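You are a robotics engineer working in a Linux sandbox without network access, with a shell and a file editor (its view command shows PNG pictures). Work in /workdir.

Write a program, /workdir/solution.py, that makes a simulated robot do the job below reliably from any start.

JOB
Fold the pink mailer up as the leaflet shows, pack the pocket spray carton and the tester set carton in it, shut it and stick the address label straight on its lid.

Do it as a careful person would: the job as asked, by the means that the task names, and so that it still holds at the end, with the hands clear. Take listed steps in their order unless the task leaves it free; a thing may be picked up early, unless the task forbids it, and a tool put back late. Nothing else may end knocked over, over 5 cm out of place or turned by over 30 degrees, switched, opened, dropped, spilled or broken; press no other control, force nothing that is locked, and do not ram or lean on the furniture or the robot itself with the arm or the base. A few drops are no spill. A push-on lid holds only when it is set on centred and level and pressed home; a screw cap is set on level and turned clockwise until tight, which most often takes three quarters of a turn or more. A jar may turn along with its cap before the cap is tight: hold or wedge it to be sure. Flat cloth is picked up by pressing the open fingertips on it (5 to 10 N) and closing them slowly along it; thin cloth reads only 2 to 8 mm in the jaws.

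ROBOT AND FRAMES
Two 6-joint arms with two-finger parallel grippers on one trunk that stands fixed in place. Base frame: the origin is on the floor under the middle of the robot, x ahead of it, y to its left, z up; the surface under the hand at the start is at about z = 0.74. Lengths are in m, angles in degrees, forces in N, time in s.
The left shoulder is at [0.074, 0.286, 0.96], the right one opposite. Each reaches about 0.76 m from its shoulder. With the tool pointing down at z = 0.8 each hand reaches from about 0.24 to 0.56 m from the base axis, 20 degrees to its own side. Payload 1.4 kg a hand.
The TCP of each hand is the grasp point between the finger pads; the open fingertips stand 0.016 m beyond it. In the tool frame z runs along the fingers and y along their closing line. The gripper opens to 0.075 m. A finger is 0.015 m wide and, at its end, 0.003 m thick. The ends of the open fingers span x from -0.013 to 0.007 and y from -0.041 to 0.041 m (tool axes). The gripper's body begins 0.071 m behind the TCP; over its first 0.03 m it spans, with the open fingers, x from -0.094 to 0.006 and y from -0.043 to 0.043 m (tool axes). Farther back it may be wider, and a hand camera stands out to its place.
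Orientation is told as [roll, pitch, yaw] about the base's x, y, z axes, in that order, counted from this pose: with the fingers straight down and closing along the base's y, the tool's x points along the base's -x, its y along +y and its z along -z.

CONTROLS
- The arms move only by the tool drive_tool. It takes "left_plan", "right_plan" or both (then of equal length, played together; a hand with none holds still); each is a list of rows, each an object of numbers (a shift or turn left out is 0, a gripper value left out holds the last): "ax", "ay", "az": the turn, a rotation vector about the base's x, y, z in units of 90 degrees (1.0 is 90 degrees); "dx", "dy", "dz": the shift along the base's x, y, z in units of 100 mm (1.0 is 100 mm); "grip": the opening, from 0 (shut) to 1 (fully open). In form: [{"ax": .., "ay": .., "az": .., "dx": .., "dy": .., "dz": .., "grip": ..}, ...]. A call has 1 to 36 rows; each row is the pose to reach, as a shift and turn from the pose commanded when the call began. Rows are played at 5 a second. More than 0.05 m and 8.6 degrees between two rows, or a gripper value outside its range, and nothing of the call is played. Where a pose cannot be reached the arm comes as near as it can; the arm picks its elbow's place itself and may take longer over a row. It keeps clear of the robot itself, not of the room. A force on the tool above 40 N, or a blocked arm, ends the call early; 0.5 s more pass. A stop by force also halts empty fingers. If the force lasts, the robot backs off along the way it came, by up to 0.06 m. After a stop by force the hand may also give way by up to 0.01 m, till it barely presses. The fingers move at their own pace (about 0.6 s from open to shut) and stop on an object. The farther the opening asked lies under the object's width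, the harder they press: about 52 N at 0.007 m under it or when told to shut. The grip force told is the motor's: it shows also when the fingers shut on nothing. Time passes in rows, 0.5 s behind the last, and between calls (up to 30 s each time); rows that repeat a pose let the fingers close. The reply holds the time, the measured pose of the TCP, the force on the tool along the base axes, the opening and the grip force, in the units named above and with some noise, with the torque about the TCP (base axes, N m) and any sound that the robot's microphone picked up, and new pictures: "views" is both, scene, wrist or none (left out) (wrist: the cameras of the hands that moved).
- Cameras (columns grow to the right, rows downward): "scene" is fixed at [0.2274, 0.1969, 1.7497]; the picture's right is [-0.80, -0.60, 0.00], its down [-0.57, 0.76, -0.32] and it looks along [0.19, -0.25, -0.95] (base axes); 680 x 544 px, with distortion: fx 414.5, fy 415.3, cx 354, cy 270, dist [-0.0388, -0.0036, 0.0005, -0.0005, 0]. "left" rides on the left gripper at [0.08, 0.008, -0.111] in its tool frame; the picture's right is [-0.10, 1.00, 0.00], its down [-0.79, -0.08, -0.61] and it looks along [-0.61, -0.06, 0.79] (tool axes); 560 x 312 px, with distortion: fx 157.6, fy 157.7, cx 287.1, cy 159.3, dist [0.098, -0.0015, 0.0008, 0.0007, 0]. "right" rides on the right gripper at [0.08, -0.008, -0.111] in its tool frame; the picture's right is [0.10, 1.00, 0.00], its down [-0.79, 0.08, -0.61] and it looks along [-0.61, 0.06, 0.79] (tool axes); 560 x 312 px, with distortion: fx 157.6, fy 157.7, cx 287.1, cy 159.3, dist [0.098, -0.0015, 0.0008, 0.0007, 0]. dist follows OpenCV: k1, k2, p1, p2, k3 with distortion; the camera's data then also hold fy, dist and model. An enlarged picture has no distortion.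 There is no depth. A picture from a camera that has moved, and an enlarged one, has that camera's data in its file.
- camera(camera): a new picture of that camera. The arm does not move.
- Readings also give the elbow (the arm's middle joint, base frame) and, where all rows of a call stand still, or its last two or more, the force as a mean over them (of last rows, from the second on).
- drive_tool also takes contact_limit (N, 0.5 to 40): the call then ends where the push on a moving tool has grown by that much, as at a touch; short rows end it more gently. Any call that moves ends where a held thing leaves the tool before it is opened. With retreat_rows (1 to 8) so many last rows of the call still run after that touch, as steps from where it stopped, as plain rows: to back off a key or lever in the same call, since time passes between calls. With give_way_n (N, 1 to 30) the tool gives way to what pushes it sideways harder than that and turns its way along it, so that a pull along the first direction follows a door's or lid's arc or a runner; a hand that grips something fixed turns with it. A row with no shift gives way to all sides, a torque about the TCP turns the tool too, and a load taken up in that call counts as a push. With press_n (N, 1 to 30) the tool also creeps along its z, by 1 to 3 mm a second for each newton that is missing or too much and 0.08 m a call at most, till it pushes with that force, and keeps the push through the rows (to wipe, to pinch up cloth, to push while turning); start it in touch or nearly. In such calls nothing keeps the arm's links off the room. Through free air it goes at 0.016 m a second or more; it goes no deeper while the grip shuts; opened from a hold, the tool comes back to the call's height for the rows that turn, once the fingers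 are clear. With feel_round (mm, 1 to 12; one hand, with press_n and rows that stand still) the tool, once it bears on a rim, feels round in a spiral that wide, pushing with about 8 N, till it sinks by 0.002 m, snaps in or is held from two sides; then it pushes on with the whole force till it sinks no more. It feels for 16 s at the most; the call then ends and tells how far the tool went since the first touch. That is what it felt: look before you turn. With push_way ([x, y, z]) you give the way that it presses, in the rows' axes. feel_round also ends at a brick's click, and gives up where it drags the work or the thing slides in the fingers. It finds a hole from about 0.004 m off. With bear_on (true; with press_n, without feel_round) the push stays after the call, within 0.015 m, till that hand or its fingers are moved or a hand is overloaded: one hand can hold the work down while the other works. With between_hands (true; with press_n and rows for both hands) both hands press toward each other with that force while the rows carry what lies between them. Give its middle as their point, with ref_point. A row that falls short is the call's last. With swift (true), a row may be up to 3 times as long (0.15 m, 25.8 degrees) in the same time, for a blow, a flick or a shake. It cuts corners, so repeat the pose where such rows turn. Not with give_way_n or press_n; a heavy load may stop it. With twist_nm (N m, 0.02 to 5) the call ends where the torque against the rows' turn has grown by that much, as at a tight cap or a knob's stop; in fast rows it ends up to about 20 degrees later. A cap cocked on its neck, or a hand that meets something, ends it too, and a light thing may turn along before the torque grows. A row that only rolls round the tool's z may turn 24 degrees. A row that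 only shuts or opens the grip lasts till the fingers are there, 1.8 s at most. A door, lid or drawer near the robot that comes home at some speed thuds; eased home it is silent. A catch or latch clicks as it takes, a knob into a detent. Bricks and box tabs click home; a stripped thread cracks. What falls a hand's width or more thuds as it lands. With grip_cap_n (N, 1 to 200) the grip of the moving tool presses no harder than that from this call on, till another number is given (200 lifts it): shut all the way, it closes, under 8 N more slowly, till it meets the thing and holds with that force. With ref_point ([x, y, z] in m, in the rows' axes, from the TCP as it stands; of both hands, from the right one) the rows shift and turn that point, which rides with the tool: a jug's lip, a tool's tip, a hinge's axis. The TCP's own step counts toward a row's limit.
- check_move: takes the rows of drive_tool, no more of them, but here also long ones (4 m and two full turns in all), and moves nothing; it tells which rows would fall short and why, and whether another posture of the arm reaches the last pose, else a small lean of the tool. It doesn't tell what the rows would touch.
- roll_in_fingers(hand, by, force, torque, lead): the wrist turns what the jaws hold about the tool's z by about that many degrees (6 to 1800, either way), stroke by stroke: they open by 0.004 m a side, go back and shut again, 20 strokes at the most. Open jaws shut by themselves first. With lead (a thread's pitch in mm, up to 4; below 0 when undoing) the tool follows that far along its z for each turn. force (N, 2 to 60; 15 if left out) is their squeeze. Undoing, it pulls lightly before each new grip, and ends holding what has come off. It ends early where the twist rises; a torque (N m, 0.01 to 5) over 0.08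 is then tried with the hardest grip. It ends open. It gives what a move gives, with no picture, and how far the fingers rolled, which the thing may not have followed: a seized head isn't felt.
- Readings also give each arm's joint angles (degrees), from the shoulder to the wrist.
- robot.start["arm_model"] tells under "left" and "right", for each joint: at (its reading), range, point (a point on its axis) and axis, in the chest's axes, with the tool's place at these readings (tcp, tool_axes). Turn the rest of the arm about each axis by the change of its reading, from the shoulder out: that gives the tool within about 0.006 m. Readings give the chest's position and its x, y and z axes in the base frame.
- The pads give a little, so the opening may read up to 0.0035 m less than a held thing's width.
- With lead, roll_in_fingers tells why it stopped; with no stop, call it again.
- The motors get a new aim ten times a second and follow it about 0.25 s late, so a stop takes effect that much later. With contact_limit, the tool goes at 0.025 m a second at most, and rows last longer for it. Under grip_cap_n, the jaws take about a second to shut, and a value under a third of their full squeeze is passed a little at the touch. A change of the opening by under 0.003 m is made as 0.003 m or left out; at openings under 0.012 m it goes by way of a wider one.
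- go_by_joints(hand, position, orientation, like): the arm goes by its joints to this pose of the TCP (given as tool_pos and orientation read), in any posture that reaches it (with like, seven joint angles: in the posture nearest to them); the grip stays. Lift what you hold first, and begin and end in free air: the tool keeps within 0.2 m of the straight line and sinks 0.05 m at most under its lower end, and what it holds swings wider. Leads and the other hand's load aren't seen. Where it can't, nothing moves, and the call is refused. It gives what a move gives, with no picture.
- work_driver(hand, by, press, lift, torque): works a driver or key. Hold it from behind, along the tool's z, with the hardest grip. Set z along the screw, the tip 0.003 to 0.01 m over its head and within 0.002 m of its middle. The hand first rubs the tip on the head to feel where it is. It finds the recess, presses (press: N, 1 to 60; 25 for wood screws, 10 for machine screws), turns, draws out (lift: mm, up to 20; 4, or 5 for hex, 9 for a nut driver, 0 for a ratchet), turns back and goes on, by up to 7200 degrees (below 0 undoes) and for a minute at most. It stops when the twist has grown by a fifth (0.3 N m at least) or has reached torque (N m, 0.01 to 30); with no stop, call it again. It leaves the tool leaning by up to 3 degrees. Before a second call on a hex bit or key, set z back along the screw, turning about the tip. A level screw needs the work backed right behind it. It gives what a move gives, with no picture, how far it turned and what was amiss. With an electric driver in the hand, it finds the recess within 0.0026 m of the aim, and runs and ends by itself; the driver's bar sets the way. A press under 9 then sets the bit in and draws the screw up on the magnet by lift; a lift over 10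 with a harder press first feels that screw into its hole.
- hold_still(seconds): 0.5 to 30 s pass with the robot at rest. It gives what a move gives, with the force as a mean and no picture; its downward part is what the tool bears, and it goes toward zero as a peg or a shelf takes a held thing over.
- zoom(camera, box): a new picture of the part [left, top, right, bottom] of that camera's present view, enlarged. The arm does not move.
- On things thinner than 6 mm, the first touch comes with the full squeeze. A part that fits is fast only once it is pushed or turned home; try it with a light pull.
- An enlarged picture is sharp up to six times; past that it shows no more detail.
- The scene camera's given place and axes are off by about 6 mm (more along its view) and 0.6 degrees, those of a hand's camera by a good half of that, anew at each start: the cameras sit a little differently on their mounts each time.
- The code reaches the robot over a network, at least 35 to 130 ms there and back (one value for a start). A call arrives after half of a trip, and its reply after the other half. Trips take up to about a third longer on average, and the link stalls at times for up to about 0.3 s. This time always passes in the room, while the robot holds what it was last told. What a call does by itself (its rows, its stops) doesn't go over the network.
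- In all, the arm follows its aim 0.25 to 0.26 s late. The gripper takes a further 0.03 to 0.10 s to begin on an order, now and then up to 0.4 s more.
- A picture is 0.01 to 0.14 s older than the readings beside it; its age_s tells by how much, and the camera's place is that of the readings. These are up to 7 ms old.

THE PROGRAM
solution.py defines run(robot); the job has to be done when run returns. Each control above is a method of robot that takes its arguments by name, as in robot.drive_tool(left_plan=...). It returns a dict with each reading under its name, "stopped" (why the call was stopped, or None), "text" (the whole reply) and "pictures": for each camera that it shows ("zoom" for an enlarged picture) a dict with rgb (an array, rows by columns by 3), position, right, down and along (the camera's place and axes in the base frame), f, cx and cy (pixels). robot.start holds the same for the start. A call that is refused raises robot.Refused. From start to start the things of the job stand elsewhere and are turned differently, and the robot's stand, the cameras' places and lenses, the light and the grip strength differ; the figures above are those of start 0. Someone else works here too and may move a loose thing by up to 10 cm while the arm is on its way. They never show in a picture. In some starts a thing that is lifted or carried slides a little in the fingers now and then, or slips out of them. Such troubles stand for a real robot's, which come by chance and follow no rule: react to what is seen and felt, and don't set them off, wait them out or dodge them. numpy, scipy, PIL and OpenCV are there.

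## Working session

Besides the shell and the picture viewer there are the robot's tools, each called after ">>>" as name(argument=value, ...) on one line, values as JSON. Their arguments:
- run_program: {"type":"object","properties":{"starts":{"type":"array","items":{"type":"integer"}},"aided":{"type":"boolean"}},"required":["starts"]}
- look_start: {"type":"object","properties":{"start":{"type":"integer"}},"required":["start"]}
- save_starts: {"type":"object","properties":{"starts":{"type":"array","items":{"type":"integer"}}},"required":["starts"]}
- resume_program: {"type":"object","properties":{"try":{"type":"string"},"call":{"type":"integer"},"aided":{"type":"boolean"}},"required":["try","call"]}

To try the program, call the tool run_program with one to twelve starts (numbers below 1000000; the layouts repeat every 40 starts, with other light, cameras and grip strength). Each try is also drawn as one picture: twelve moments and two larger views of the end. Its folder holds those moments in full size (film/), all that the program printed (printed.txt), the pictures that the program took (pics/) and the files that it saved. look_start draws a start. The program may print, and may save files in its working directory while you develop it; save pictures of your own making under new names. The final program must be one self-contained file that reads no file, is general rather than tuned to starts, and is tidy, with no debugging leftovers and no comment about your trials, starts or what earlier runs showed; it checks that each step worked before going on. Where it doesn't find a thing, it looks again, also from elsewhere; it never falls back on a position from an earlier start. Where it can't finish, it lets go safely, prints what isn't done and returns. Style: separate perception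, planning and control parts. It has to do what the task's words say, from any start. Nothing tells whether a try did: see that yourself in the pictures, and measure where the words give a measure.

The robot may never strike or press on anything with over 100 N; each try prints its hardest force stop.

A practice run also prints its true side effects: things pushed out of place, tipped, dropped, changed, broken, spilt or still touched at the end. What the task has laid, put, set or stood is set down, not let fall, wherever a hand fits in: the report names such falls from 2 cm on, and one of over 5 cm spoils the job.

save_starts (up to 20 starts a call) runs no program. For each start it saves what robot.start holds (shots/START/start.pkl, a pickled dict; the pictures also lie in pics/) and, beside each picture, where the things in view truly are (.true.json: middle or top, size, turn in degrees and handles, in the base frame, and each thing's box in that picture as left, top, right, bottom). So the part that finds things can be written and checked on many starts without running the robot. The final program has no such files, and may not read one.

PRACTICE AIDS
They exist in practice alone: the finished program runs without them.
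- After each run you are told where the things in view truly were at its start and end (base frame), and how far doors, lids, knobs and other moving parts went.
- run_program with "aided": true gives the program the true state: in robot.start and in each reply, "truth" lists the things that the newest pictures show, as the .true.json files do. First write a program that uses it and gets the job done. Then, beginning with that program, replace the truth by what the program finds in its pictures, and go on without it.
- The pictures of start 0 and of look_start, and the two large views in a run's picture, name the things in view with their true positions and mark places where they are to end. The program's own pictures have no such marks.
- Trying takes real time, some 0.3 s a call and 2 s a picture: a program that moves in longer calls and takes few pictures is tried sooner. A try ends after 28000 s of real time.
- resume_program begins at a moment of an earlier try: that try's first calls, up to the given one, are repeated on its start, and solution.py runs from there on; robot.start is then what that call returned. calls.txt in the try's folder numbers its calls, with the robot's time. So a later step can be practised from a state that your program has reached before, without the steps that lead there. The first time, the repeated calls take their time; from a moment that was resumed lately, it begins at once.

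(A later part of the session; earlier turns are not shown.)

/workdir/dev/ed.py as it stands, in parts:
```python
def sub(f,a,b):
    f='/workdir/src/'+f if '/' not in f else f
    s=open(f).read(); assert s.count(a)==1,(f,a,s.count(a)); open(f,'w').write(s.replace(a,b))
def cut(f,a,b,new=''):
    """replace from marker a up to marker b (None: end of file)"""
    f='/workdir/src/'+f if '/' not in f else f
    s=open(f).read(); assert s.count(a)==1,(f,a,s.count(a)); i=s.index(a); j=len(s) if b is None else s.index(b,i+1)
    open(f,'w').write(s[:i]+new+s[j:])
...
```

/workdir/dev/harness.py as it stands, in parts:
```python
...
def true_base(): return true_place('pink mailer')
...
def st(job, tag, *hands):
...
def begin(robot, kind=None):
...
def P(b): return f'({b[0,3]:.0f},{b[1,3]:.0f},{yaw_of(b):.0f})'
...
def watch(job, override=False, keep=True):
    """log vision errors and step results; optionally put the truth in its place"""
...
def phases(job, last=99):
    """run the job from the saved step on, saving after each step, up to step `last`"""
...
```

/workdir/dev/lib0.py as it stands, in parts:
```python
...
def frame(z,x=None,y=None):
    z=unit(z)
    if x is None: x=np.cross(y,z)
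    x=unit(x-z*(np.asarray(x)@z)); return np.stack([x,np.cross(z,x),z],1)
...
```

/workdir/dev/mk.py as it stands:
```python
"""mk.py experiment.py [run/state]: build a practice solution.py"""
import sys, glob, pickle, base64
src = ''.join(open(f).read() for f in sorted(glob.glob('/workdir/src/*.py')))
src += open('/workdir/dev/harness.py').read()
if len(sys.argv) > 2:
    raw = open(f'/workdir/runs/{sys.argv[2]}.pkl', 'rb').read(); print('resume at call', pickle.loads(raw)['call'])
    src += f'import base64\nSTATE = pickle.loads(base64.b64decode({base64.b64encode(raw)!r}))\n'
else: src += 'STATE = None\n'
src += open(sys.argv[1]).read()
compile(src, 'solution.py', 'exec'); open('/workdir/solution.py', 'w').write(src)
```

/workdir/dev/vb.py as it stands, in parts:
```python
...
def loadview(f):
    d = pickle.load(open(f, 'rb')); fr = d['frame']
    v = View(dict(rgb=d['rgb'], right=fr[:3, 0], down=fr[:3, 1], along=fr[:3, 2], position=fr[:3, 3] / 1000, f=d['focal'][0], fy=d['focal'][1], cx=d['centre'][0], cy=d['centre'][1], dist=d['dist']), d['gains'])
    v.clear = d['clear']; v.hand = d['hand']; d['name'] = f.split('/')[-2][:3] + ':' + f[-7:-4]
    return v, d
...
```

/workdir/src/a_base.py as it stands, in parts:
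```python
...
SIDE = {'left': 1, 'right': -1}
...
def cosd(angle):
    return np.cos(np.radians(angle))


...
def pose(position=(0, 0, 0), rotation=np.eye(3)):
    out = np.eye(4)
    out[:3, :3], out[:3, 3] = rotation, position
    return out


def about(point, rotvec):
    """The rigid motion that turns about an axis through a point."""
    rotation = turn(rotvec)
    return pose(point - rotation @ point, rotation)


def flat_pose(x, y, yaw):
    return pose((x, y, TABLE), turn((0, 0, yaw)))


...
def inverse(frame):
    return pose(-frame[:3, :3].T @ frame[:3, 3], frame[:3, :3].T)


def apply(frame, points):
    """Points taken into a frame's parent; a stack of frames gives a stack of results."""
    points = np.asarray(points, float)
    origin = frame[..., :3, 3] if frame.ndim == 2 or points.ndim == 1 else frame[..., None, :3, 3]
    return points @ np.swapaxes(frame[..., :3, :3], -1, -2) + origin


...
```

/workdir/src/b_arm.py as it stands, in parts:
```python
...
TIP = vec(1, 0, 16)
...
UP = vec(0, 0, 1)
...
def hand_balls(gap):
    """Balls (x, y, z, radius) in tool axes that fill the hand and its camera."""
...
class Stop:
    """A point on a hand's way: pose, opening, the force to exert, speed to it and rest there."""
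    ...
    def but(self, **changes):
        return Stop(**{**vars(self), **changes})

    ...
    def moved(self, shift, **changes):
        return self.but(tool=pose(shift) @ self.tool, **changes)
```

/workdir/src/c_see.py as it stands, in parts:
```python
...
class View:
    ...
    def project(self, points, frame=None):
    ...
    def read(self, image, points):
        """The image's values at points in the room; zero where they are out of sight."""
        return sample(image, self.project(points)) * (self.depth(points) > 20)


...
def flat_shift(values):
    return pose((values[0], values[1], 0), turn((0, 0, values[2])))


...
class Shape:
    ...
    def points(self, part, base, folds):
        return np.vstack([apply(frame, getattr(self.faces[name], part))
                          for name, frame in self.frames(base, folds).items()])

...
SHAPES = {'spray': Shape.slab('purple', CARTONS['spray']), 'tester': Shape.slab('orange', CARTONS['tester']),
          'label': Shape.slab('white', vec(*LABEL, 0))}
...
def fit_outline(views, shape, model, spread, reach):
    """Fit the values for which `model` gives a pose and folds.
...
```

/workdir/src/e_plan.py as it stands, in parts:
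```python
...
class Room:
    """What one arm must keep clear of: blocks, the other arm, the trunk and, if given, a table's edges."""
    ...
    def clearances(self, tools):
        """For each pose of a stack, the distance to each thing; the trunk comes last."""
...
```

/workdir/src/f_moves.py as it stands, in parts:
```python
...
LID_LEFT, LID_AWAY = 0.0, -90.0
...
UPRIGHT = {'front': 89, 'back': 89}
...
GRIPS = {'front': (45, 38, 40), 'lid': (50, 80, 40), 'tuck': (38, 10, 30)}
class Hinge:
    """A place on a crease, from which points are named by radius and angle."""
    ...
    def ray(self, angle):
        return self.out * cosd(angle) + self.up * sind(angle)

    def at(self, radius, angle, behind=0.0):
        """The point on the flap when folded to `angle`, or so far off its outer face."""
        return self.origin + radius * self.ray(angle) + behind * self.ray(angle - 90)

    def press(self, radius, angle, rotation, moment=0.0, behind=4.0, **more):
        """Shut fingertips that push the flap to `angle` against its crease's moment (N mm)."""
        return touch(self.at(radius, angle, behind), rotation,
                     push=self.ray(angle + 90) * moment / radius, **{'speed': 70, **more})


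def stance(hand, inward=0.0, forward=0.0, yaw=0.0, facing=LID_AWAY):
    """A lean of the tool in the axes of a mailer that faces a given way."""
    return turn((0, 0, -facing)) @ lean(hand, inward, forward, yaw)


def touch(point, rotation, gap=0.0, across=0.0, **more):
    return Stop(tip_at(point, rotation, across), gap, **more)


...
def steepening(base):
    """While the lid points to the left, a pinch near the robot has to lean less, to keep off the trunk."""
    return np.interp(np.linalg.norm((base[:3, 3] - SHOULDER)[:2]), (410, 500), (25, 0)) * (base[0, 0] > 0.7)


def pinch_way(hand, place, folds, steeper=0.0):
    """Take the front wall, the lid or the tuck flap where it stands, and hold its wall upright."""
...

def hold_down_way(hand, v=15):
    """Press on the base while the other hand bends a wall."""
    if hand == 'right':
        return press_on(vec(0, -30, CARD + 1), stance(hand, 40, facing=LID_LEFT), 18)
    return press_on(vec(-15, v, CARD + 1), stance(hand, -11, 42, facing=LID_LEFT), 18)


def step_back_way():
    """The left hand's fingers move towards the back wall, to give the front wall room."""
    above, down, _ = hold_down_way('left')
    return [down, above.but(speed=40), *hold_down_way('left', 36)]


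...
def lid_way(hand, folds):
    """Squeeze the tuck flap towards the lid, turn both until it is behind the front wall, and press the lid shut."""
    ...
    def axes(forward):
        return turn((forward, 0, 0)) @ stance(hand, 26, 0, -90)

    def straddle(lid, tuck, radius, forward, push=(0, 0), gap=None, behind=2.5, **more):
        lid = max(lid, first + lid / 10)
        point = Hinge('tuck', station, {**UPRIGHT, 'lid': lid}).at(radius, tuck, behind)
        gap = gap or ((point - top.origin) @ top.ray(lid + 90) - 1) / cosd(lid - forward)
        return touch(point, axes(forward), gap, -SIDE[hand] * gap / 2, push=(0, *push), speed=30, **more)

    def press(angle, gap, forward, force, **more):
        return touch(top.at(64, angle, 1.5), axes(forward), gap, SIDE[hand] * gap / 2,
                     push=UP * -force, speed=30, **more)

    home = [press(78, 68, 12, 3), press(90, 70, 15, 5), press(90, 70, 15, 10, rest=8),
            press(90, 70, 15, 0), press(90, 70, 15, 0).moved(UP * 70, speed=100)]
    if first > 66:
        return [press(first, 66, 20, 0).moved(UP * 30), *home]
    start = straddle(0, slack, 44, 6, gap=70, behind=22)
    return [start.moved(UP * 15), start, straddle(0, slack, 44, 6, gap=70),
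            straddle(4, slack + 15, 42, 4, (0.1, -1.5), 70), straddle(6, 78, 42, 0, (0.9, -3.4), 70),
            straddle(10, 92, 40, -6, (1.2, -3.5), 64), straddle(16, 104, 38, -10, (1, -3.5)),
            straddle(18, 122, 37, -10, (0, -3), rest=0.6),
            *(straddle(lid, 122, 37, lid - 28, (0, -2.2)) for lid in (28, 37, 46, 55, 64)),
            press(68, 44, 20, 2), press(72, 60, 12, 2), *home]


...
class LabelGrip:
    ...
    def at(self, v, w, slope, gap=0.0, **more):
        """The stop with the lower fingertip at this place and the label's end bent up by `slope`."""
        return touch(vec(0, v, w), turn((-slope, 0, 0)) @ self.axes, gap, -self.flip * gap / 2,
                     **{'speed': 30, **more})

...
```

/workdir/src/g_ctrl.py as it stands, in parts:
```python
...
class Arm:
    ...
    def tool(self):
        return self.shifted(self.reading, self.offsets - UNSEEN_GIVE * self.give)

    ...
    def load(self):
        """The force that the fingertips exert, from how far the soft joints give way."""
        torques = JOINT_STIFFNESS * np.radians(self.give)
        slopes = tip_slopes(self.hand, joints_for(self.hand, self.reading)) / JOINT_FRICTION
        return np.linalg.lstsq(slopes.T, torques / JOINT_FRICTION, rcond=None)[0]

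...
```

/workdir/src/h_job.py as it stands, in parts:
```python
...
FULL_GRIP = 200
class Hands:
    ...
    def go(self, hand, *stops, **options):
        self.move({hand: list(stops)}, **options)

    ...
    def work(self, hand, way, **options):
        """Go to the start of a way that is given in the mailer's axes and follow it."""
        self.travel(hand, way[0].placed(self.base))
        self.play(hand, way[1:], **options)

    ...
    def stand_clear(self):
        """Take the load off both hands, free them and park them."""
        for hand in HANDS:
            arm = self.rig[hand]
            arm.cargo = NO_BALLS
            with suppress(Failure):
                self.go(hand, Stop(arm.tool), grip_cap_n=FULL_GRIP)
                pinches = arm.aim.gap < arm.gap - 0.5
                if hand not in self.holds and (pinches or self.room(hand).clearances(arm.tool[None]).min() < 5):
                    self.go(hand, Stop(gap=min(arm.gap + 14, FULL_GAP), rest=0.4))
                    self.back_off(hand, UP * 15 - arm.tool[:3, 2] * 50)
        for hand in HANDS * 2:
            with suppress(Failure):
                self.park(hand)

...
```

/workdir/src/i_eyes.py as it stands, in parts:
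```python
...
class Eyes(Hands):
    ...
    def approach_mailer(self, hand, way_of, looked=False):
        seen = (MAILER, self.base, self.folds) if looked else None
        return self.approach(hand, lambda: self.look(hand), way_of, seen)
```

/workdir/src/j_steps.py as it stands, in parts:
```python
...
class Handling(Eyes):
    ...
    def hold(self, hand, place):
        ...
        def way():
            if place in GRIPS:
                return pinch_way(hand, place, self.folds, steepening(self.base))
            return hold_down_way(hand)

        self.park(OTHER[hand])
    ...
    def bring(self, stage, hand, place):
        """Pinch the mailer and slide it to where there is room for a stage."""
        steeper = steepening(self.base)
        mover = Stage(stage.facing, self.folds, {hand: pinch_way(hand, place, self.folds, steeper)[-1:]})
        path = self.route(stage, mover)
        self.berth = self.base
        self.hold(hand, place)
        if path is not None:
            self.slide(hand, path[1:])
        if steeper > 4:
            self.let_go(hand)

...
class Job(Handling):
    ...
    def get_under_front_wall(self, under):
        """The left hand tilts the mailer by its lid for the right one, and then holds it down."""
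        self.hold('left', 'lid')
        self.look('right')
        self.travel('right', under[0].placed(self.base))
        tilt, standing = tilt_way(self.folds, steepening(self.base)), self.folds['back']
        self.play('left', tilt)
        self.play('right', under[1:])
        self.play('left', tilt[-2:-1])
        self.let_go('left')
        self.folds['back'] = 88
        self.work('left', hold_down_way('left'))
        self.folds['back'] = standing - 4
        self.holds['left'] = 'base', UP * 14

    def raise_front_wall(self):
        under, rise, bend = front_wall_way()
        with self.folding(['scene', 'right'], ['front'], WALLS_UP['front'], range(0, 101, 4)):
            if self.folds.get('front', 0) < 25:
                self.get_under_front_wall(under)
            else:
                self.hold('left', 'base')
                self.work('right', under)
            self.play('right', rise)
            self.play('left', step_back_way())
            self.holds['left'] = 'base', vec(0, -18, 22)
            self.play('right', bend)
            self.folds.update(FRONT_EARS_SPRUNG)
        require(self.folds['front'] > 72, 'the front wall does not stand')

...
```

```bash
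cd /workdir && cat > /tmp/e.py <<'EOF'
exec(open('/workdir/dev/ed.py').read())
cut('f_moves.py', "    def straddle(lid, tuck, radius, forward, push", "    def press(angle, gap", '''    def straddle(lid, tuck, radius, forward, push=(0, 0), spare=0.0, behind=2.5, **more):
        lid = max(lid, first + lid * 0.7)
        point = Hinge('tuck', station, {**UPRIGHT, 'lid': lid}).at(radius, tuck, behind)
        gap = min(((point - top.origin) @ top.ray(lid + 90) - 1) / cosd(lid - forward) + spare, 68)
        return touch(point, axes(forward), gap, -SIDE[hand] * gap / 2, push=(0, *push), **{'speed': 20, **more})

''')
cut('f_moves.py', "    start = straddle(0, slack, 44, 6", "            press(68, 44", '''    start = straddle(0, slack, 42, 6, spare=60, behind=22)
    return [start.moved(UP * 15), start, straddle(0, slack, 42, 6, spare=60, behind=5, speed=40),
            straddle(10, slack + 6, 42, 4, (-0.3, -0.5), 30), straddle(14, slack + 18, 42, 0, (0.2, -1.7), 24),
            straddle(15, 78, 42, -3, (0.9, -3.2), 16), straddle(16, 93, 41, -6, (1.2, -3.8), 9),
            straddle(18, 108, 39, -8, (1.2, -4), 3, rest=0.4), straddle(20, 124, 38, -8, (0, -3), rest=0.6),
            *(straddle(lid, 124, 38, lid - 28, (0, -2.2), speed=30) for lid in (28, 37, 46, 55, 64)),
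''')
sub('f_moves.py', '''def hold_down_way(hand, v=15):''', '''def hold_down_way(hand, steeper=0.0, v=15):''')
sub('f_moves.py', "stance(hand, -11, 42, facing=LID_LEFT), 18)", "stance(hand, -11, 42 - steeper * 0.6, facing=LID_LEFT), 18)")
sub('f_moves.py', '''def step_back_way():''', '''def step_back_way(steeper):''')
sub('f_moves.py', """hold_down_way('left')
    return [down, above.but(speed=40), *hold_down_way('left', 36)]""", """hold_down_way('left', steeper)
    return [down, above.but(speed=40), *hold_down_way('left', steeper, 36)]""")
sub('f_moves.py', '"""While the lid points to the left, a pinch near the robot has to lean less, to keep off the trunk."""', '"""While the lid points to the left, a hold near the robot has to lean less, to keep off the trunk."""')
sub('j_steps.py', """            if place in GRIPS:
                return pinch_way(hand, place, self.folds, steepening(self.base))
            return hold_down_way(hand)
""", """            steeper = steepening(self.base)
            return pinch_way(hand, place, self.folds, steeper) if place in GRIPS else hold_down_way(hand, steeper)
""")
sub('j_steps.py', "self.work('left', hold_down_way('left'))", "self.work('left', hold_down_way('left', steepening(self.base)))")
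sub('j_steps.py', "step_back_way())", "step_back_way(steepening(self.base)))")
sub('h_job.py', """                self.go(hand, Stop(arm.tool), grip_cap_n=FULL_GRIP)
""", """                cramped = Room(hand, hand_balls(arm.gap), []).clearances(arm.tool[None]).min() < 30
                self.go(hand, Stop(about(arm.tip, (0, 15 * cramped, 0)) @ arm.tool), grip_cap_n=FULL_GRIP)
""")
EOF
python /tmp/e.py; cat > dev/x2.py <<'EOF'
def run(robot):
    job = begin(robot); watch(job); OPT['stop'] = True
    hand = 'left'
    way = job.approach_mailer(hand, lambda: lid_way(hand, job.folds))
    for a, b in ((0, 4), (4, 6), (6, 8), (8, 13), (13, 16)):
        job.go(hand, *way[a:b], grip_cap_n=10); st(job, str(b), hand)
        tip = apply(inverse(true_base()), apply(job.rig[hand].tool, TIP - (0, job.rig[hand].gap / 2, 0)))
        print('   r', np.linalg.norm((tip - Hinge('tuck', 0, {**UPRIGHT, 'lid': KNOWN['lid']}).origin)[1:]).round())
EOF
python dev/mk.py dev/x2.py 115_start12/s19
```

```text
resume at call 441
```

>>> resume_program(try="115_start12", call=441, aided=true)

```text
start 12: the program ran to its end; ended at 976 s after 25 calls; force stops 0; side effects: order box lid is still touched; picture: runs/117_start12/film.png
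truly, at the start (base frame, m): pink mailer middle [0.447, 0.026, 0.741], turned -68.0 degrees; pocket spray carton middle [0.4, 0.293, 0.749], turned 7.0 degrees; pink mailer inside top [0.451, 0.027, 0.742], turned -68.0 degrees; tester set carton middle [0.5, 0.311, 0.748], turned -100.0 degrees; address label middle [0.527, -0.339, 0.815], turned -74.0 degrees; pink mailer right front ear middle [0.413, -0.102, 0.741], turned to -0.0 degrees (shut 90.0, open 0.0); pink mailer front wall middle [0.372, -0.004, 0.741], turned to 0.0 degrees (shut 90.0, open 0.0); pink mailer right outer wall middle [0.49, -0.082, 0.741], turned to -0.0 degrees (shut 90.0, open 0.0); pink mailer left front ear middle [0.334, 0.096, 0.741], turned to -0.0 degrees (shut 90.0, open 0.0); pink mailer right wall top middle [0.502, -0.112, 0.741], turned to -0.0 degrees (shut 90.0, open 0.0); pink mailer right inner wall middle [0.513, -0.141, 0.741], turned to -0.0 degrees (shut 90.0, open 0.0); pink mailer left inner wall middle [0.38, 0.193, 0.741], turned to -0.0 degrees (shut 90.0, open 0.0); pink mailer left wall top middle [0.392, 0.164, 0.741], turned to -0.0 degrees (shut 90.0, open 0.0); pink mailer left outer wall middle [0.404, 0.134, 0.741], turned to -0.0 degrees (shut 90.0, open 0.0); pink mailer right back ear middle [0.56, -0.044, 0.741], turned to 0.0 degrees (shut 90.0, open 0.0); pink mailer back wall middle [0.522, 0.056, 0.741], turned to -0.0 degrees (shut 90.0, open 0.0)
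truly, at the end (base frame, m): pink mailer middle [0.413, 0.008, 0.741], turned -86.0 degrees; address label middle [0.527, -0.339, 0.815], turned -74.0 degrees; pink mailer tuck flap middle [0.364, 0.005, 0.785], turned to 96.6 degrees (shut 90.0, open 0.0); pink mailer front wall middle [0.362, 0.004, 0.77], turned to 89.1 degrees (shut 90.0, open 0.0); pink mailer lid middle [0.414, 0.008, 0.806], turned to 82.0 degrees (shut 90.0, open 0.0); pink mailer left lid wing middle [0.405, 0.081, 0.785], turned to 102.1 degrees (shut 90.0, open 0.0); pink mailer left wall top middle [0.407, 0.092, 0.8], turned to 83.6 degrees (shut 90.0, open 0.0); pink mailer left inner wall middle [0.407, 0.089, 0.772], turned to 95.7 degrees (shut 90.0, open 0.0); pink mailer left outer wall middle [0.407, 0.095, 0.771], turned to 89.6 degrees (shut 90.0, open 0.0); pink mailer right lid wing middle [0.416, -0.067, 0.784], turned to 96.1 degrees (shut 90.0, open 0.0); pink mailer back wall middle [0.464, 0.012, 0.771], turned to 91.2 degrees (shut 90.0, open 0.0); pink mailer right wall top middle [0.419, -0.076, 0.8], turned to 94.2 degrees (shut 90.0, open 0.0); pink mailer right inner wall middle [0.419, -0.073, 0.771], turned to 85.1 degrees (shut 90.0, open 0.0); pink mailer right outer wall middle [0.42, -0.079, 0.771], turned to 89.6 degrees (shut 90.0, open 0.0); label feeder middle [0.568, -0.327, 0.777], turned -74.0 degrees
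truly, parts that move: pink mailer right front ear turns from 90 (shut) to 0 (open) degrees: -0 at the start, -12.6 to 141.5 on the way, 89.4 at the end; pink mailer front wall turns from 90 (shut) to 0 (open) degrees: 0 at the start, 0 to 142.3 on the way, 89.1 at the end; pink mailer right outer wall turns from 90 (shut) to 0 (open) degrees: -0 at the start, -0 to 90.4 on the way, 89.6 at the end; pink mailer left front ear turns from 90 (shut) to 0 (open) degrees: -0 at the start, -12.6 to 139.4 on the way, 89.4 at the end; pink mailer right wall top turns from 90 (shut) to 0 (open) degrees: -0 at the start, -0.1 to 94.9 on the way, 94.2 at the end; pink mailer right inner wall turns from 90 (shut) to 0 (open) degrees: -0 at the start, -0.1 to 108.7 on the way, 85.1 at the end; pink mailer left inner wall turns from 90 (shut) to 0 (open) degrees: -0 at the start, -0.1 to 109 on the way, 95.7 at the end; pink mailer left wall top turns from 90 (shut) to 0 (open) degrees: -0 at the start, -0.2 to 84 on the way, 83.6 at the end
4: l[-4 23 171] lag[1 -4 -1] F[1 0 -2] g60 box[1 3 0]y0 L=16 T=55
   r 39.0
6: l[-5 11 140] lag[2 2 3] F[0 2 -3] g51 box[1 4 0]y0 L=22 T=92
   r 37.0
8: l[-4 7 125] lag[1 6 -3] F[1 1 -4] g37 box[1 5 0]y-1 L=26 T=115
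   r 34.0
13: l[-2 -20 71] lag[-1 1 6] F[-4 -5 3] g36 box[3 11 0]y-1 L=73 T=112
   r 28.0
16: l[-2 -38 64] lag[-1 -5 4] F[-3 -4 1] g68 box[2 7 0]y0 L=82 T=97
   r 36.0
```

```bash
cd /workdir && sed -i 's/for lid in (28, 37, 46, 55, 64))/for lid in (28, 37, 46, 55, 63))/' src/f_moves.py && cat > dev/x2.py <<'EOF'
def run(robot):
    job = begin(robot); watch(job); OPT['verbose'] = True
    G = globals(); real = G['step_back_way']; n = []
    def once(steeper):
        n.append(1); return real(0 if len(n) == 1 else steeper)
    G['step_back_way'] = once
    phases(job, 7)
EOF
python dev/mk.py dev/x2.py 115_start11/s4
```

```text
resume at call 118
```

>>> resume_program(try="115_start11", call=118, aided=true)

```text
start 11: the program ran to its end; ended at 793 s after 328 calls; force stops 0; side effects: none; picture: runs/118_start11/film.png
truly, at the start (base frame, m): pink mailer middle [0.407, -0.054, 0.741], turned 8.0 degrees; pocket spray carton middle [0.256, 0.326, 0.749], turned 38.0 degrees; pink mailer inside top [0.406, -0.05, 0.742], turned 8.0 degrees; tester set carton middle [0.409, 0.368, 0.748], turned -105.0 degrees; address label middle [0.333, -0.275, 0.815], turned -90.0 degrees; pink mailer left front ear middle [0.313, -0.148, 0.741], turned to -0.0 degrees (shut 90.0, open 0.0); pink mailer left outer wall middle [0.292, -0.071, 0.741], turned to -0.0 degrees (shut 90.0, open 0.0); pink mailer left wall top middle [0.26, -0.076, 0.741], turned to -0.0 degrees (shut 90.0, open 0.0); label feeder middle [0.376, -0.275, 0.777], turned -90.0 degrees; pink mailer left inner wall middle [0.229, -0.08, 0.741], turned to -0.0 degrees (shut 90.0, open 0.0); pink mailer front wall middle [0.419, -0.133, 0.741], turned to -0.0 degrees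 (shut 90.0, open 0.0); pink mailer left back ear middle [0.29, 0.009, 0.741], turned to 0.0 degrees (shut 90.0, open 0.0); pink mailer left lid wing middle [0.286, 0.09, 0.741], turned to 0.0 degrees (shut 90.0, open 0.0); pink mailer tuck flap middle [0.373, 0.179, 0.741], turned to -0.0 degrees (shut 90.0, open 0.0); pink mailer lid middle [0.384, 0.104, 0.741], turned to -0.0 degrees (shut 90.0, open 0.0); pink mailer back wall middle [0.395, 0.026, 0.741], turned to -0.0 degrees (shut 90.0, open 0.0)
truly, at the end (base frame, m): pink mailer middle [0.344, 0.048, 0.741], turned 12.0 degrees; pocket spray carton middle [0.256, 0.326, 0.749], turned 38.0 degrees; pink mailer inside top [0.343, 0.052, 0.742], turned 12.0 degrees; tester set carton middle [0.438, 0.358, 0.748], turned -111.0 degrees; address label middle [0.333, -0.275, 0.815], turned -90.0 degrees; label feeder middle [0.376, -0.275, 0.777], turned -90.0 degrees; pink mailer tuck flap middle [0.323, 0.143, 0.919], turned to 0.6 degrees (shut 90.0, open 0.0); pink mailer lid middle [0.327, 0.125, 0.846], turned to 0.4 degrees (shut 90.0, open 0.0); pink mailer left lid wing middle [0.231, 0.104, 0.847], turned to 0.3 degrees (shut 90.0, open 0.0); pink mailer right lid wing middle [0.424, 0.146, 0.847], turned to 0.6 degrees (shut 90.0, open 0.0); pink mailer back wall middle [0.332, 0.105, 0.77], turned to 75.0 degrees (shut 90.0, open 0.0)
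truly, parts that move: pink mailer left front ear turns from 90 (shut) to 0 (open) degrees: -0 at the start, -23.2 to 0.3 on the way, -10.7 at the end; pink mailer left outer wall turns from 90 (shut) to 0 (open) degrees: -0 at the start, -0 to 0.2 on the way, 0 at the end; pink mailer left wall top turns from 90 (shut) to 0 (open) degrees: -0 at the start, -0 to -0 on the way, -0 at the end; pink mailer left inner wall turns from 90 (shut) to 0 (open) degrees: -0 at the start, -0 to -0 on the way, -0 at the end; pink mailer front wall turns from 90 (shut) to 0 (open) degrees: -0 at the start, -0 to 146 on the way, 87.2 at the end; pink mailer left back ear turns from 90 (shut) to 0 (open) degrees: 0 at the start, -9.7 to 0.3 on the way, -0.9 at the end; pink mailer left lid wing turns from 90 (shut) to 0 (open) degrees: 0 at the start, 0 to 0.3 on the way, 0.3 at the end; pink mailer tuck flap turns from 90 (shut) to 0 (open) degrees: -0 at the start, -0.2 to 2.7 on the way, 0.6 at the end
FAIL raise_front_wall: the front wall does not stand l<2,-0,0> r<-2,2,0> !(right hand short: row 13 (row 13: OTHER; sh) !(left hand short: row 26 (row 26: BOdy; ) CLEAR@153(a hand was stopped on its way) m<1,0,-0 F44/44> B=75 F=44
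FAIL raise_front_wall: the front wall does not stand CLEAR@167(the front wall does not stand) l<-5,4,0> CLEAR@179(a hand was stopped on its way) !(left hand short: row 2 (row 2: BOdy; sh) m<0,1,-0 F44/44> 
raise_front_wall CLEAR@193(the front wall does not stand) l<2,0,0> !(right hand short: row 12 (row 12: OTHER; sh) !(left hand short: row 27 (row 27: BOdy; ) m<0,0,1 F88/87> F=87 fe+=-11 fe-=-11
[s5 229]
FAIL put_aside tester: the tester carton slipped from the fingers te<4,-11,0> MOVED te<3,-12,-0> 
FAIL put_aside tester: the tester carton slipped from the fingers CLEAR@249(the tester carton slipped from the fingers) te<3,-12,0> MOVED te<2,-12,-0> 
FAIL put_aside tester: the tester carton slipped from the fingers CLEAR@273(the tester carton slipped from the fingers) te<3,-12,-1> MOVED te<3,-11,-1> 
FAIL bring l front: the tester carton slipped from the fingers 
FAIL put_aside tester: the tester carton slipped from the fingers CLEAR@295(the tester carton slipped from the fingers) te<4,-12,-1> te<3,-11,-0> MOVED te<2,-11,-1> 
FAIL put_aside tester: the tester carton slipped from the fingers CLEAR@325(the tester carton slipped from the fingers) te<3,-10,-1> MOVED te<3,-11,-1> 
FAIL put_aside tester: the tester carton slipped from the fingers CLEAR@347(the tester carton slipped from the fingers) te<3,-11,0> MOVED te<3,-12,-0> 
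FAIL bring l front: the tester carton slipped from the fingers 
FAIL put_aside tester: the tester carton slipped from the fingers CLEAR@369(the tester carton slipped from the fingers) te<4,-12,-0> MOVED te<3,-12,-0> 
FAIL put_aside tester: the tester carton slipped from the fingers CLEAR@394(the tester carton slipped from the fingers) te<3,-11,-1> MOVED te<3,-12,-1> 
FAIL put_aside tester: the tester carton slipped from the fingers CLEAR@416(the tester carton slipped from the fingers) te<3,-12,-0> MOVED te<3,-12,-0> 
FAIL bring l front: the tester carton slipped from the fingers 
GAVE UP in step 6: the tester carton slipped from the fingers
END t=792 B75 be+-1 be--1 fe+-11 fe--11 i+-0 i--0 L0 o+0 o-0 t+-0 t--0 T1 sp(-28,290,26)z9 te(156,284,-123)z8 la(-78,-314,-102)z75
```

```bash
cd /workdir && ls runs/118_start11/view*.pkl | tr '\n' ' '; cat dev/vb3.py | cut -c1-200; grep -n "^def \|^class \|    def " src/c_see.py
```

```text
runs/118_start11/view0126.pkl runs/118_start11/view0134.pkl runs/118_start11/view0167.pkl runs/118_start11/view0178.pkl runs/118_start11/view0193.pkl runs/118_start11/view0204.pkl runs/118_start11/view0229.pkl runs/118_start11/view0239.pkl runs/118_start11/view0263.pkl runs/118_start11/view0285.pkl runs/118_start11/view0315.pkl runs/118_start11/view0337.pkl runs/118_start11/view0359.pkl runs/118_start11/view0384.pkl runs/118_start11/view0406.pkl runs/118_start11/view0428.pkl import os, sys; os.environ['OMP_NUM_THREADS']='1'
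exec(open('/workdir/dev/vb.py').read())
from multiprocessing import Pool
def loose_of(folds):
    e = Eyes.__new__(Eyes); e.folds = folds; return e.loose_folds()
def size(d, base, folds, keys=()):
    return max([apart(base, d['base'])] + [abs(folds[k] - d['folds'].get(k, 0)) / 2 for k in keys])
def one(f):
    v, d = loadview(f); tag = d['tag']
    if tag[0] not in ('look', 'measure') or not d.get('before'): return None
    base, folds = d['before']; keys = tag[1][:1] if tag[0] == 'measure' else ()
    r = fit_fold([v], base, folds, loose_of(folds), tag[1], tag[2]) if tag[0] == 'measure' else locate([v], MAILER, base, folds, loose_of(folds))
    a = size(d, *d['got'], keys); b = size(d, *r, keys) if r else 99
    return f[14:].replace('start', '').replace('view', '').replace('.pkl', ''), tag[0][0], a, b, err(d, *d['got'], 7), err(d, *r, 7) if r else None
if __name__ == '__main__':
    fs = sum([sorted(glob.glob(f'/workdir/runs/{p}*/view*.pkl')) for p in sys.argv[1:]], [])
    with Pool(2) as p: rs = [r for r in p.map(one, fs) if r]
    print(len(rs), 'old median', np.median([r[2] for r in rs]).round(1), 'new', np.median([r[3] for r in rs]).round(1), 'bad', sum(r[2] > 7 for r in rs), sum(r[3] > 7 for r in rs))
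    for r in rs:
        if r[3] > 7 or r[2] > 7: print(r[0], r[1], r[4][:60], '->', (r[5] or 'None')[:60])
9:def hues(rgb, gains=1.0):
16:def white_balance(rgb):
32:class View:
35:    def __init__(self, picture, gains):
58:    def project(self, points, frame=None):
69:    def depth(self, points):
72:    def box_round(self, points, border=6):
78:    def cover(self, polygons):
86:    def hide_behind(self, centres, radii):
95:    def background(self, colour):
100:    def votes(self, colour):
103:    def read(self, image, points):
108:def sample(image, pixels):
116:def level_grid(low, high, cell, height):
122:def nudge(values, centre=vec(0, 0, 0)):
127:def flat_shift(values):
131:def solve(misfit, start, spread, scale=np.inf, rounds=3):
151:class Face:
154:    def __init__(self, outline):
165:    def holds(self, points):
169:    def hides(self, eye, points):
175:class Shape:
178:    def __init__(self, colour, outlines, thickness=0.0, frames=None):
184:    def slab(cls, colour, size):
191:    def points(self, part, base, folds):
195:    def silhouette(self, view, frames):
204:def around(base, reach):
208:def search(views, shape, yaws, area=WORK_AREA, height=TABLE, folds={}):
237:def agreement(views, shape, base, folds={}):
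244:def explained(views, shape, base, folds):
249:def edge_normals(view, points, ways):
255:def strongest_step(steps, allowed, offsets):
265:def match_outline(view, shape, frames, reach):
292:def fit_outline(views, shape, model, spread, reach):
304:        def misfit(trial):
315:def refine(views, shape, base, folds={}, loose={}, reach=14):
317:    def model(values):
325:def locate(views, shape, base, folds={}, loose={}):
337:def was_moved(views, shape, base, folds={}):
345:def fold_evidence(view, base, folds):
364:def fit_fold(views, base, folds, loose, creases, angles):
366:    def evidence(fit):
376:class Table:
381:    def __init__(self, views, covered):
394:    def distance(self, points):
398:    def inset(self, points):
405:def camera_place(view, tool, mount):
410:def camera_from_blank(view, base):
419:def fingertip_pixels(view):
444:class Survey:
451:    def __init__(self, rig):
457:    def blank(self):
460:    def blank_lies_at(self, base):
464:    def forget_placing(self):
467:    def add_picture(self, view, rough=False):
485:    def add_fingertips(self, view):
489:    def of_arm(values, hand):
493:    def misfit(self, values):
509:    def settle(self):
```

```bash
cd /workdir && sed -n '175,343p' src/c_see.py; sed -n 1,12p dev/vb.py | cut -c1-200
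```

```text
class Shape:
    """What a thing looks like: faces of one colour, which folds may move."""

    def __init__(self, colour, outlines, thickness=0.0, frames=None):
        self.colour, self.thickness = colour, thickness
        self.faces = {name: Face(outline) for name, outline in outlines.items()}
        self.frames = frames or (lambda base, folds: dict.fromkeys(outlines, base))

    @classmethod
    def slab(cls, colour, size):
        top = np.array([(-1, -1, 1), (1, -1, 1), (1, 1, 1), (-1, 1, 1)]) * size * (0.5, 0.5, 1)
        outlines = {'top': top}
        for k in range(4 if size[2] else 0):
            outlines[k] = [top[k - 1], top[k], top[k] * (1, 1, 0), top[k - 1] * (1, 1, 0)]
        return cls(colour, outlines)

    def points(self, part, base, folds):
        return np.vstack([apply(frame, getattr(self.faces[name], part))
                          for name, frame in self.frames(base, folds).items()])

    def silhouette(self, view, frames):
        return view.cover(apply(frames[name], face.edge) for name, face in self.faces.items())


MAILER = Shape('pink', {name: panel.outline for name, panel in PANELS.items()}, CARD, panel_frames)
SHAPES = {'spray': Shape.slab('purple', CARTONS['spray']), 'tester': Shape.slab('orange', CARTONS['tester']),
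          'label': Shape.slab('white', vec(*LABEL, 0))}


def around(base, reach):
    return base[:2, 3] - reach, base[:2, 3] + reach


def search(views, shape, yaws, area=WORK_AREA, height=TABLE, folds={}):
    """Rough pose of a level thing by the votes of its colour, and how well it matches (up to 1)."""
    spots = shape.points('spots', np.eye(4), folds)
    weights = np.ones(len(spots))
    if np.ptp(spots[:, 2]) < 20:
        near = level_grid(spots.min(0) - 30, spots.max(0) + 30, CELL, spots[:, 2].max()).reshape(-1, 3)
        halo = near[abs(cKDTree(spots[:, :2]).query(near[:, :2])[0] - 16) < 8]
        spots, weights = np.vstack([spots, halo]), np.append(weights, [-0.5] * len(halo))
    levels = np.round(spots[:, 2] / 9) * 9
    half = int(np.linalg.norm(spots[:, :2], axis=1).max() / CELL) + 2
    charts = {}
    for level in np.unique(levels):
        grid = level_grid(area[0] - half * CELL, area[1] + half * CELL, CELL, height + level)
        votes = np.float32([view.read(view.votes(shape.colour), grid) for view in views])
        charts[level] = votes.sum(0) / np.maximum(abs(votes).sum(0), 1)
    best = (None, -np.inf)
    for yaw in yaws:
        cells = np.round((spots @ turn((0, 0, yaw)).T)[:, :2] / CELL).astype(int) + half
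        scores = 0
        for level, chart in charts.items():
            template = np.zeros((2 * half + 1,) * 2, np.float32)
            np.add.at(template, tuple(cells[levels == level].T), weights[levels == level])
            scores = scores + cv2.matchTemplate(chart, template, cv2.TM_CCORR) / abs(weights).sum()
        if scores.max() > best[1]:
            place = area[0] + CELL * np.array(np.unravel_index(scores.argmax(), scores.shape))
            best = (pose((*place, height), turn((0, 0, yaw))), scores.max())
    return best


def agreement(views, shape, base, folds={}):
    """How far the colours that are seen bear out a pose, from -1 to 1; near 0 if few are seen."""
    spots = shape.points('spots', base, folds)
    votes = np.array([view.read(view.votes(shape.colour), spots) for view in views])
    return votes.sum() / max(abs(votes).sum(), len(spots) / 6)


def explained(views, shape, base, folds):
    """The pixels of the thing's colour that a pose accounts for, less those of others that it covers."""
    return sum((view.votes(shape.colour) * shape.silhouette(view, shape.frames(base, folds))).sum() for view in views)


def edge_normals(view, points, ways):
    pixels = view.project(points)
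    normals = (view.project(points + ways) - pixels)[:, ::-1] * (1, -1)
    return pixels, normals / (np.linalg.norm(normals, axis=1, keepdims=True) + 1e-9)


def strongest_step(steps, allowed, offsets):
    """Place and size of the best step along each search line, near ones preferred."""
    score = steps * allowed * (1 - 0.3 * abs(offsets) / offsets[-1])
    line = np.arange(len(steps))
    best = np.clip(score.argmax(1), 1, len(offsets) - 2)
    before, at, after = (steps[line, best + k] for k in (-1, 0, 1))
    fine = np.clip(0.5 * (before - after) / np.minimum(before - 2 * at + after, -1e-6), -1, 1)
    return offsets[best] + fine * (offsets[1] - offsets[0]), score[line, best]


def match_outline(view, shape, frames, reach):
    """Where the outline really lies, within `reach` mm: for each face its points, pixels, normals."""
    mask, matches = shape.silhouette(view, frames), {}
    contrast = np.exp(view.light) if shape.colour == 'white' else view.flush
    own, other = view.colours[shape.colour], view.background(shape.colour) * view.clear
    for name, face in shape.faces.items():
        points = apply(frames[name], face.edge)
        pixels, normals = edge_normals(view, points, face.ways @ frames[name][:3, :3].T)
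        outward = sample(mask, pixels - 2.5 * normals) - sample(mask, pixels + 2.5 * normals)
        used = (abs(outward) > 0.9) & (view.read(view.clear, points) > 0.99)
        if not used.any():
            continue
        points, pixels, normals = points[used], pixels[used], (normals * np.sign(outward)[:, None])[used]
        span = int(np.clip(reach * view.focal[0] / np.median(view.depth(points)), 3, 60))
        offsets = np.arange(-span - 3, span + 3.1, 0.5)
        lines = pixels[:, None] + normals[:, None] * offsets[:, None]
        values = sample(contrast, lines)
        allowed = (sample(own, lines)[:, :-12] > 0.5) & (sample(other, lines)[:, 12:] > 0.5)
        shift, size = strongest_step(values[:, 4:-8] - values[:, 8:-4], allowed, offsets[6:-6])
        outer = np.sign(dot(view.project(points + frames[name][:3, :3] @ face.normal) - pixels, normals))
        local = face.edge[used] + outer[:, None] * face.normal * shape.thickness / 2
        found = size > 6
        if found.any():
            matches[name] = (local[found], (pixels + normals * shift[:, None])[found], normals[found])
    return matches


def fit_outline(views, shape, model, spread, reach):
    """Fit the values for which `model` gives a pose and folds.

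    Gives the values, their information and the number of outline points that agree."""
    values, information, agreed = np.zeros(len(spread)), None, 0
    for part in (1, 0.75, 0.5, 0.3, 0.15, 0.1):
        frames = shape.frames(*model(values))
        matches = [(view, name, *match) for view in views
                   for name, match in match_outline(view, shape, frames, reach * part).items()]
        if sum(len(match[2]) for match in matches) < 12:
            return values, information, 0

        def misfit(trial):
            frames = shape.frames(*model(trial))
            return np.concatenate([dot(view.project(apply(frames[name], local)) - pixels, normals)
                                   for view, name, local, pixels, normals in matches])

        scale = max(0.7, np.median(abs(misfit(values))) * 1.5, 3 * part)
        values, information = solve(misfit, values, spread, scale, rounds=2)
        agreed = int((abs(misfit(values)) < 1.5).sum())
    return values, information, agreed


def refine(views, shape, base, folds={}, loose={}, reach=14):
    """A closer pose of a thing, its folds with the `loose` ones fitted, and the points that agree."""
    def model(values):
        return base @ flat_shift(values), {**folds, **{
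            name: folds.get(name, 0) + change for name, change in zip(loose, values[3:])}}

    values, _, agreed = fit_outline(views, shape, model, [reach / 4, reach / 4, reach / 8, *loose.values()], reach)
    return *model(values), agreed


def locate(views, shape, base, folds={}, loose={}):
    """Pose and folds of a thing last known at `base`, also if it was moved; None if it isn't seen."""
    found = refine(views, shape, base, folds, loose)
    if agreement(views, shape, *found[:2]) < 0.93:
        rough = search(views, shape, yaw_of(base) + np.arange(-36, 37, 6), around(base, 124),
                       base[2, 3], folds)[0]
        other = refine(views, shape, rough, folds, loose)
        if explained(views, shape, *other[:2]) > 1.03 * explained(views, shape, *found[:2]):
            found = other
    return found[:2] if agreement(views, shape, *found[:2]) > 0.7 and found[2] >= 20 else None


def was_moved(views, shape, base, folds={}):
    """Whether pictures from close by, which may show little of a thing, speak against its pose."""
    spots = shape.points('spots', base, folds)
    votes = np.array([view.read(view.votes(shape.colour), spots) for view in views])
    found, _, agreed = refine(views, shape, base, folds)
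    return (votes < 0).sum() > 0.12 * max(abs(votes).sum(), 60) or (agreed > 25 and apart(found, base, 50) > 10)

"""vision bench on dumped views"""
exec(open('/workdir/dev/off.py').read())
SHORT = {'front': 'F', 'back': 'B', 'lid': 'L', 'tuck': 'T', **{a + m: b + m for m in '+-' for a, b in (('front ear', 'fe'), ('back ear', 'be'), ('outer', 'o'), ('top', 't'), ('inner', 'i'), ('wing', 
def loadview(f):
    d = pickle.load(open(f, 'rb')); fr = d['frame']
    v = View(dict(rgb=d['rgb'], right=fr[:3, 0], down=fr[:3, 1], along=fr[:3, 2], position=fr[:3, 3] / 1000, f=d['focal'][0], fy=d['focal'][1], cx=d['centre'][0], cy=d['centre'][1], dist=d['dist']), d
    v.clear = d['clear']; v.hand = d['hand']; d['name'] = f.split('/')[-2][:3] + ':' + f[-7:-4]
    return v, d
def allviews(pat='*'): return [loadview(f) for f in sorted(glob.glob(f'/workdir/runs/{pat}/view*.pkl'))]
def overlay(v, sets, zoom=2, pad=25):
    pts = np.vstack([MAILER.points('outline', b, f) for b, f, c in sets]); l, t, r, bt = map(int, v.box_round(pts, pad))
    im = cv2.resize(np.clip(v.rgb[t:bt, l:r] * 1.35, 0, 255).astype(np.uint8), None, fx=zoom, fy=zoom, interpolation=cv2.INTER_CUBIC)
```

```bash
cd /workdir && cat > /tmp/t.py <<'EOF'
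exec(open('/workdir/dev/vb.py').read())
v,d=loadview('/workdir/runs/118_start11/view0239.pkl'); print(d['tag'], P(d['place']) if 'P' in globals() else d['place'][:3,3], v.frame[:3,3].round(), v.frame[:3,2].round(2))
im=cv2.resize(v.rgb,None,fx=3,fy=3,interpolation=cv2.INTER_CUBIC)
for place,col in ((d['place'],(255,0,0)),(flat_pose(409,368,-105),(0,255,0))):
    for p in v.project(SHAPES['tester'].points('edge',place,{})): cv2.circle(im,tuple(int(3*x+1) for x in p),1,col,-1)
c=(v.project(d['place'][None,:3,3])[0]*3).astype(int)
cv2.imwrite('/tmp/a.png',im[max(0,c[1]-230):c[1]+230,max(0,c[0]-330):c[0]+330,::-1])
EOF
python /tmp/t.py
```

```text
('moved', 'orange') [406.9 353.7 740. ] [363. 304. 896.] [ 0.2  0.4 -0.9]
```

View /tmp/a.png

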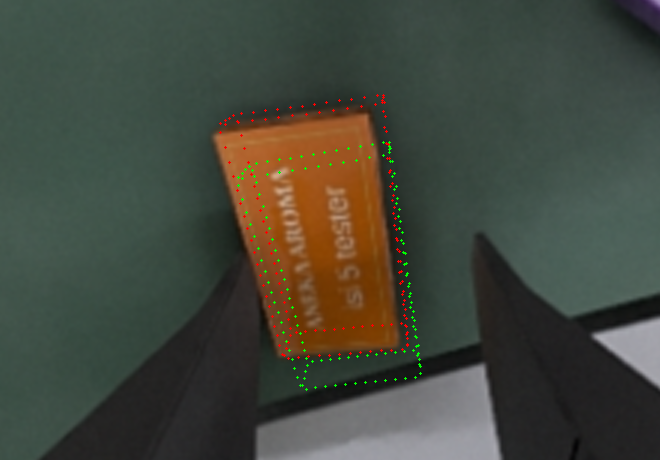

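```bash
cd /workdir && sed -n '122,149p;405,514p' src/c_see.py; cat > /tmp/t.py <<'EOF'
exec(open('/workdir/dev/vb.py').read())
for f in sorted(glob.glob('/workdir/runs/1*/view*.pkl')):
    d=pickle.load(open(f,'rb'))
    if d['tag'][0]!='moved' or d['tag'][1] not in ('orange','purple'): continue
    v,d=loadview(f); sh=SHAPES['tester' if d['tag'][1]=='orange' else 'spray']
    val,_,n=fit_outline([v],sh,lambda x:(d['place']@pose(UP*x[3])@flat_shift(x),{}),[5,5,2,6],14)
    print(d['name'],f.split('/')[-2][4:],d['tag'][1],d['place'][:2,3].round(),val.round(1),n)
EOF
python /tmp/t.py
```

```text
def nudge(values, centre=vec(0, 0, 0)):
    """A small rigid motion: three shifts, then three turns about a centre."""
    return pose(values[:3]) @ about(centre, values[3:6])


def flat_shift(values):
    return pose((values[0], values[1], 0), turn((0, 0, values[2])))


def solve(misfit, start, spread, scale=np.inf, rounds=3):
    """Robust least squares with a Gaussian prior. Gives the values and their information."""
    values = np.array(start, float)
    weights = np.asarray(spread, float) ** -2
    for _ in range(rounds):
        errors = misfit(values)
        slopes = np.stack([(misfit(values + step) - errors) / 0.02
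                           for step in np.eye(len(values)) * 0.02], 1)
        trusted = slopes.T / (1 + (errors / scale) ** 2)
        information = trusted @ slopes + np.diag(weights)
        values -= np.linalg.solve(information, trusted @ errors + weights * values)
    return values, information


# ============================================================== perception: things

CELL = 4.0
WORK_AREA = vec(130, -620), vec(780, 520)

def camera_place(view, tool, mount):
    on_hand = inverse(view.reading) @ view.told
    return tool @ nudge(mount, on_hand[:3, 3]) @ on_hand


def camera_from_blank(view, base):
    """Where the camera is if the flat blank lies at `base`, with its information; or None."""
    centre = base[:3, 3]
    values, information, agreed = fit_outline(
        [view], MAILER, lambda values: (inverse(nudge(values, centre)) @ base, {}),
        vec(12, 12, 12, 4, 4, 4), 30)
    return (nudge(values, centre) @ view.frame, information) if agreed >= 70 else None


def fingertip_pixels(view):
    """The outermost pixel of each open finger in a hand camera's enlarged picture."""
    on_hand = inverse(view.reading) @ view.told
    found = []
    for s in (1, -1):
        corner = vec(3.5, s * (view.gap / 2 + 1.5), 14.5)
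        guess, root = view.project([corner, corner + (0, s * 1.5, -15)], on_hand)
        dark = cv2.morphologyEx(np.uint8(view.colours['dark']), cv2.MORPH_OPEN, np.ones((3, 3)))
        labels = cv2.connectedComponents(dark)[1]
        rows, columns = np.nonzero(labels)
        near = np.hypot(columns - guess[0], rows - guess[1]) < 70
        if near.sum() < 200:
            continue
        finger = np.bincount(labels[rows[near], columns[near]]).argmax()
        pixels = np.stack([columns, rows], 1)[near & (labels[rows, columns] == finger)]
        way = unit(guess - root)
        ahead = pixels @ way
        end = pixels[ahead > ahead.max() - 4].mean(0)
        end = end + way * (ahead.max() - end @ way)
        beyond = end + np.array(arc((0, 0), 14, -70, 70, 7)) @ [way, way[::-1] * (1, -1)]
        if sample(view.colours['pink'], beyond).min() > 0.5 and np.linalg.norm(end - guess) < 45:
            found.append((corner, end))
    return found


class Survey:
    """Finds the errors of the joints and cameras from pictures of the flat blank."""

    SCENE, BLANK = vec(7, 7, 10, 0.7, 0.7, 0.7), vec(80, 80, 8)
    ARM = vec(1.2, 1.5, 1.5, 2, 2, 2, 3, 3, 3, 0.4, 0.4, 0.4)
    PLAY = vec(1.3, 1.6, 1.0, 0.22, 0.22, 0.25)

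    def __init__(self, rig):
        self.rig = rig
        self.values = np.zeros(30)
        self.placings, self.sightings, self.fingertips = [], [], []

    @property
    def blank(self):
        return self.placings[-1] @ flat_shift(self.values[-3:])

    def blank_lies_at(self, base):
        self.placings.append(base)
        self.values = np.append(self.values, (0, 0, 0))

    def forget_placing(self):
        self.sightings = [entry for entry in self.sightings if entry[1] < len(self.placings) - 1]

    def add_picture(self, view, rough=False):
        """Use a picture of the blank, `rough` if its camera's place is in doubt; False if it won't do."""
        base = self.blank
        if rough:
            base = search([view], MAILER, yaw_of(base) + np.arange(-12, 13, 4), around(base, 110))[0]
        fit = camera_from_blank(view, base)
        if fit is None:
            return False
        frame, information = fit
        covariance = np.linalg.inv(information)
        if view.hand:
            lever = np.eye(6)
            lever[:3, 3:] = np.cross(np.eye(3), view.reading[:3, 3] - base[:3, 3]) * np.pi / 180
            covariance += lever @ np.diag(self.PLAY ** 2) @ lever.T
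        whiten = np.linalg.cholesky(np.linalg.inv(covariance)).T
        self.sightings.append((view, len(self.placings) - 1, inverse(base) @ frame, whiten))
        return True

    def add_fingertips(self, view):
        self.fingertips += [(view, corner, pixel) for corner, pixel in fingertip_pixels(view)]

    @staticmethod
    def of_arm(values, hand):
        first = 6 + 12 * HANDS.index(hand)
        return values[first:first + 6], values[first + 6:first + 12]

    def misfit(self, values):
        errors = []
        for view, placing, seen, whiten in self.sightings:
            base = self.placings[placing] @ flat_shift(values[30 + 3 * placing:])
            if view.hand:
                offsets, mount = self.of_arm(values, view.hand)
                frame = camera_place(view, self.rig[view.hand].shifted(view.reading, offsets), mount)
            else:
                frame = nudge(values, view.told[:3, 3]) @ view.told
            off, centre = base @ seen @ inverse(frame), base[:3, 3]
            errors.append(whiten @ np.append(apply(off, centre) - centre, turn_of(off[:3, :3])))
        for view, corner, pixel in self.fingertips:
            on_hand = camera_place(view, np.eye(4), self.of_arm(values, view.hand)[1])
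            errors.append((view.project(corner, on_hand) - pixel) / 2)
        return np.concatenate(errors)

    def settle(self):
        spread = np.concatenate([self.SCENE, self.ARM, self.ARM] + [self.BLANK] * len(self.placings))
        self.values = solve(self.misfit, self.values, spread, scale=4, rounds=2)[0]
        for hand in HANDS:
            self.rig[hand].recalibrate(*self.of_arm(self.values, hand))
        self.rig.scene_error = nudge(self.values, self.rig.scene_place)
108:341 start8 purple [297. 275.] [0. 0. 0. 0.] 0
115:071 start10 purple [394. 318.] [ 0.8 -6.2  0.2 -3.5] 159
115:353 start10 purple [327. 317.] [ 0.8 -3.1  0.6 -5.4] 140
115:192 start15 orange [438. 306.] [0. 0. 0. 0.] 0
115:359 start3 orange [638. 223.] [ 1.8 -4.1  0.2 -1.6] 118
118:239 start11 orange [407. 354.] [ 3.  -3.8  0.3 -5.1] 138
118:263 start11 orange [408. 354.] [ 2.7 -4.6  0.3 -5.3] 128
118:285 start11 orange [413. 350.] [ 2.2 -4.7  0.7 -5. ] 128
118:315 start11 orange [438. 341.] [ 2.4 -3.7 -0.1 -4.7] 146
118:337 start11 orange [434. 343.] [ 2.2 -3.4  0.4 -4.8] 140
118:359 start11 orange [426. 347.] [ 2.2 -3.   0.1 -5.2] 134
118:384 start11 orange [430. 345.] [ 2.1 -4.2 -0.1 -5.4] 132
118:406 start11 orange [429. 346.] [ 2.  -3.6  0.3 -5. ] 132
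118:428 start11 orange [427. 349.] [ 2.5 -4.1 -0.2 -5.3] 138
```

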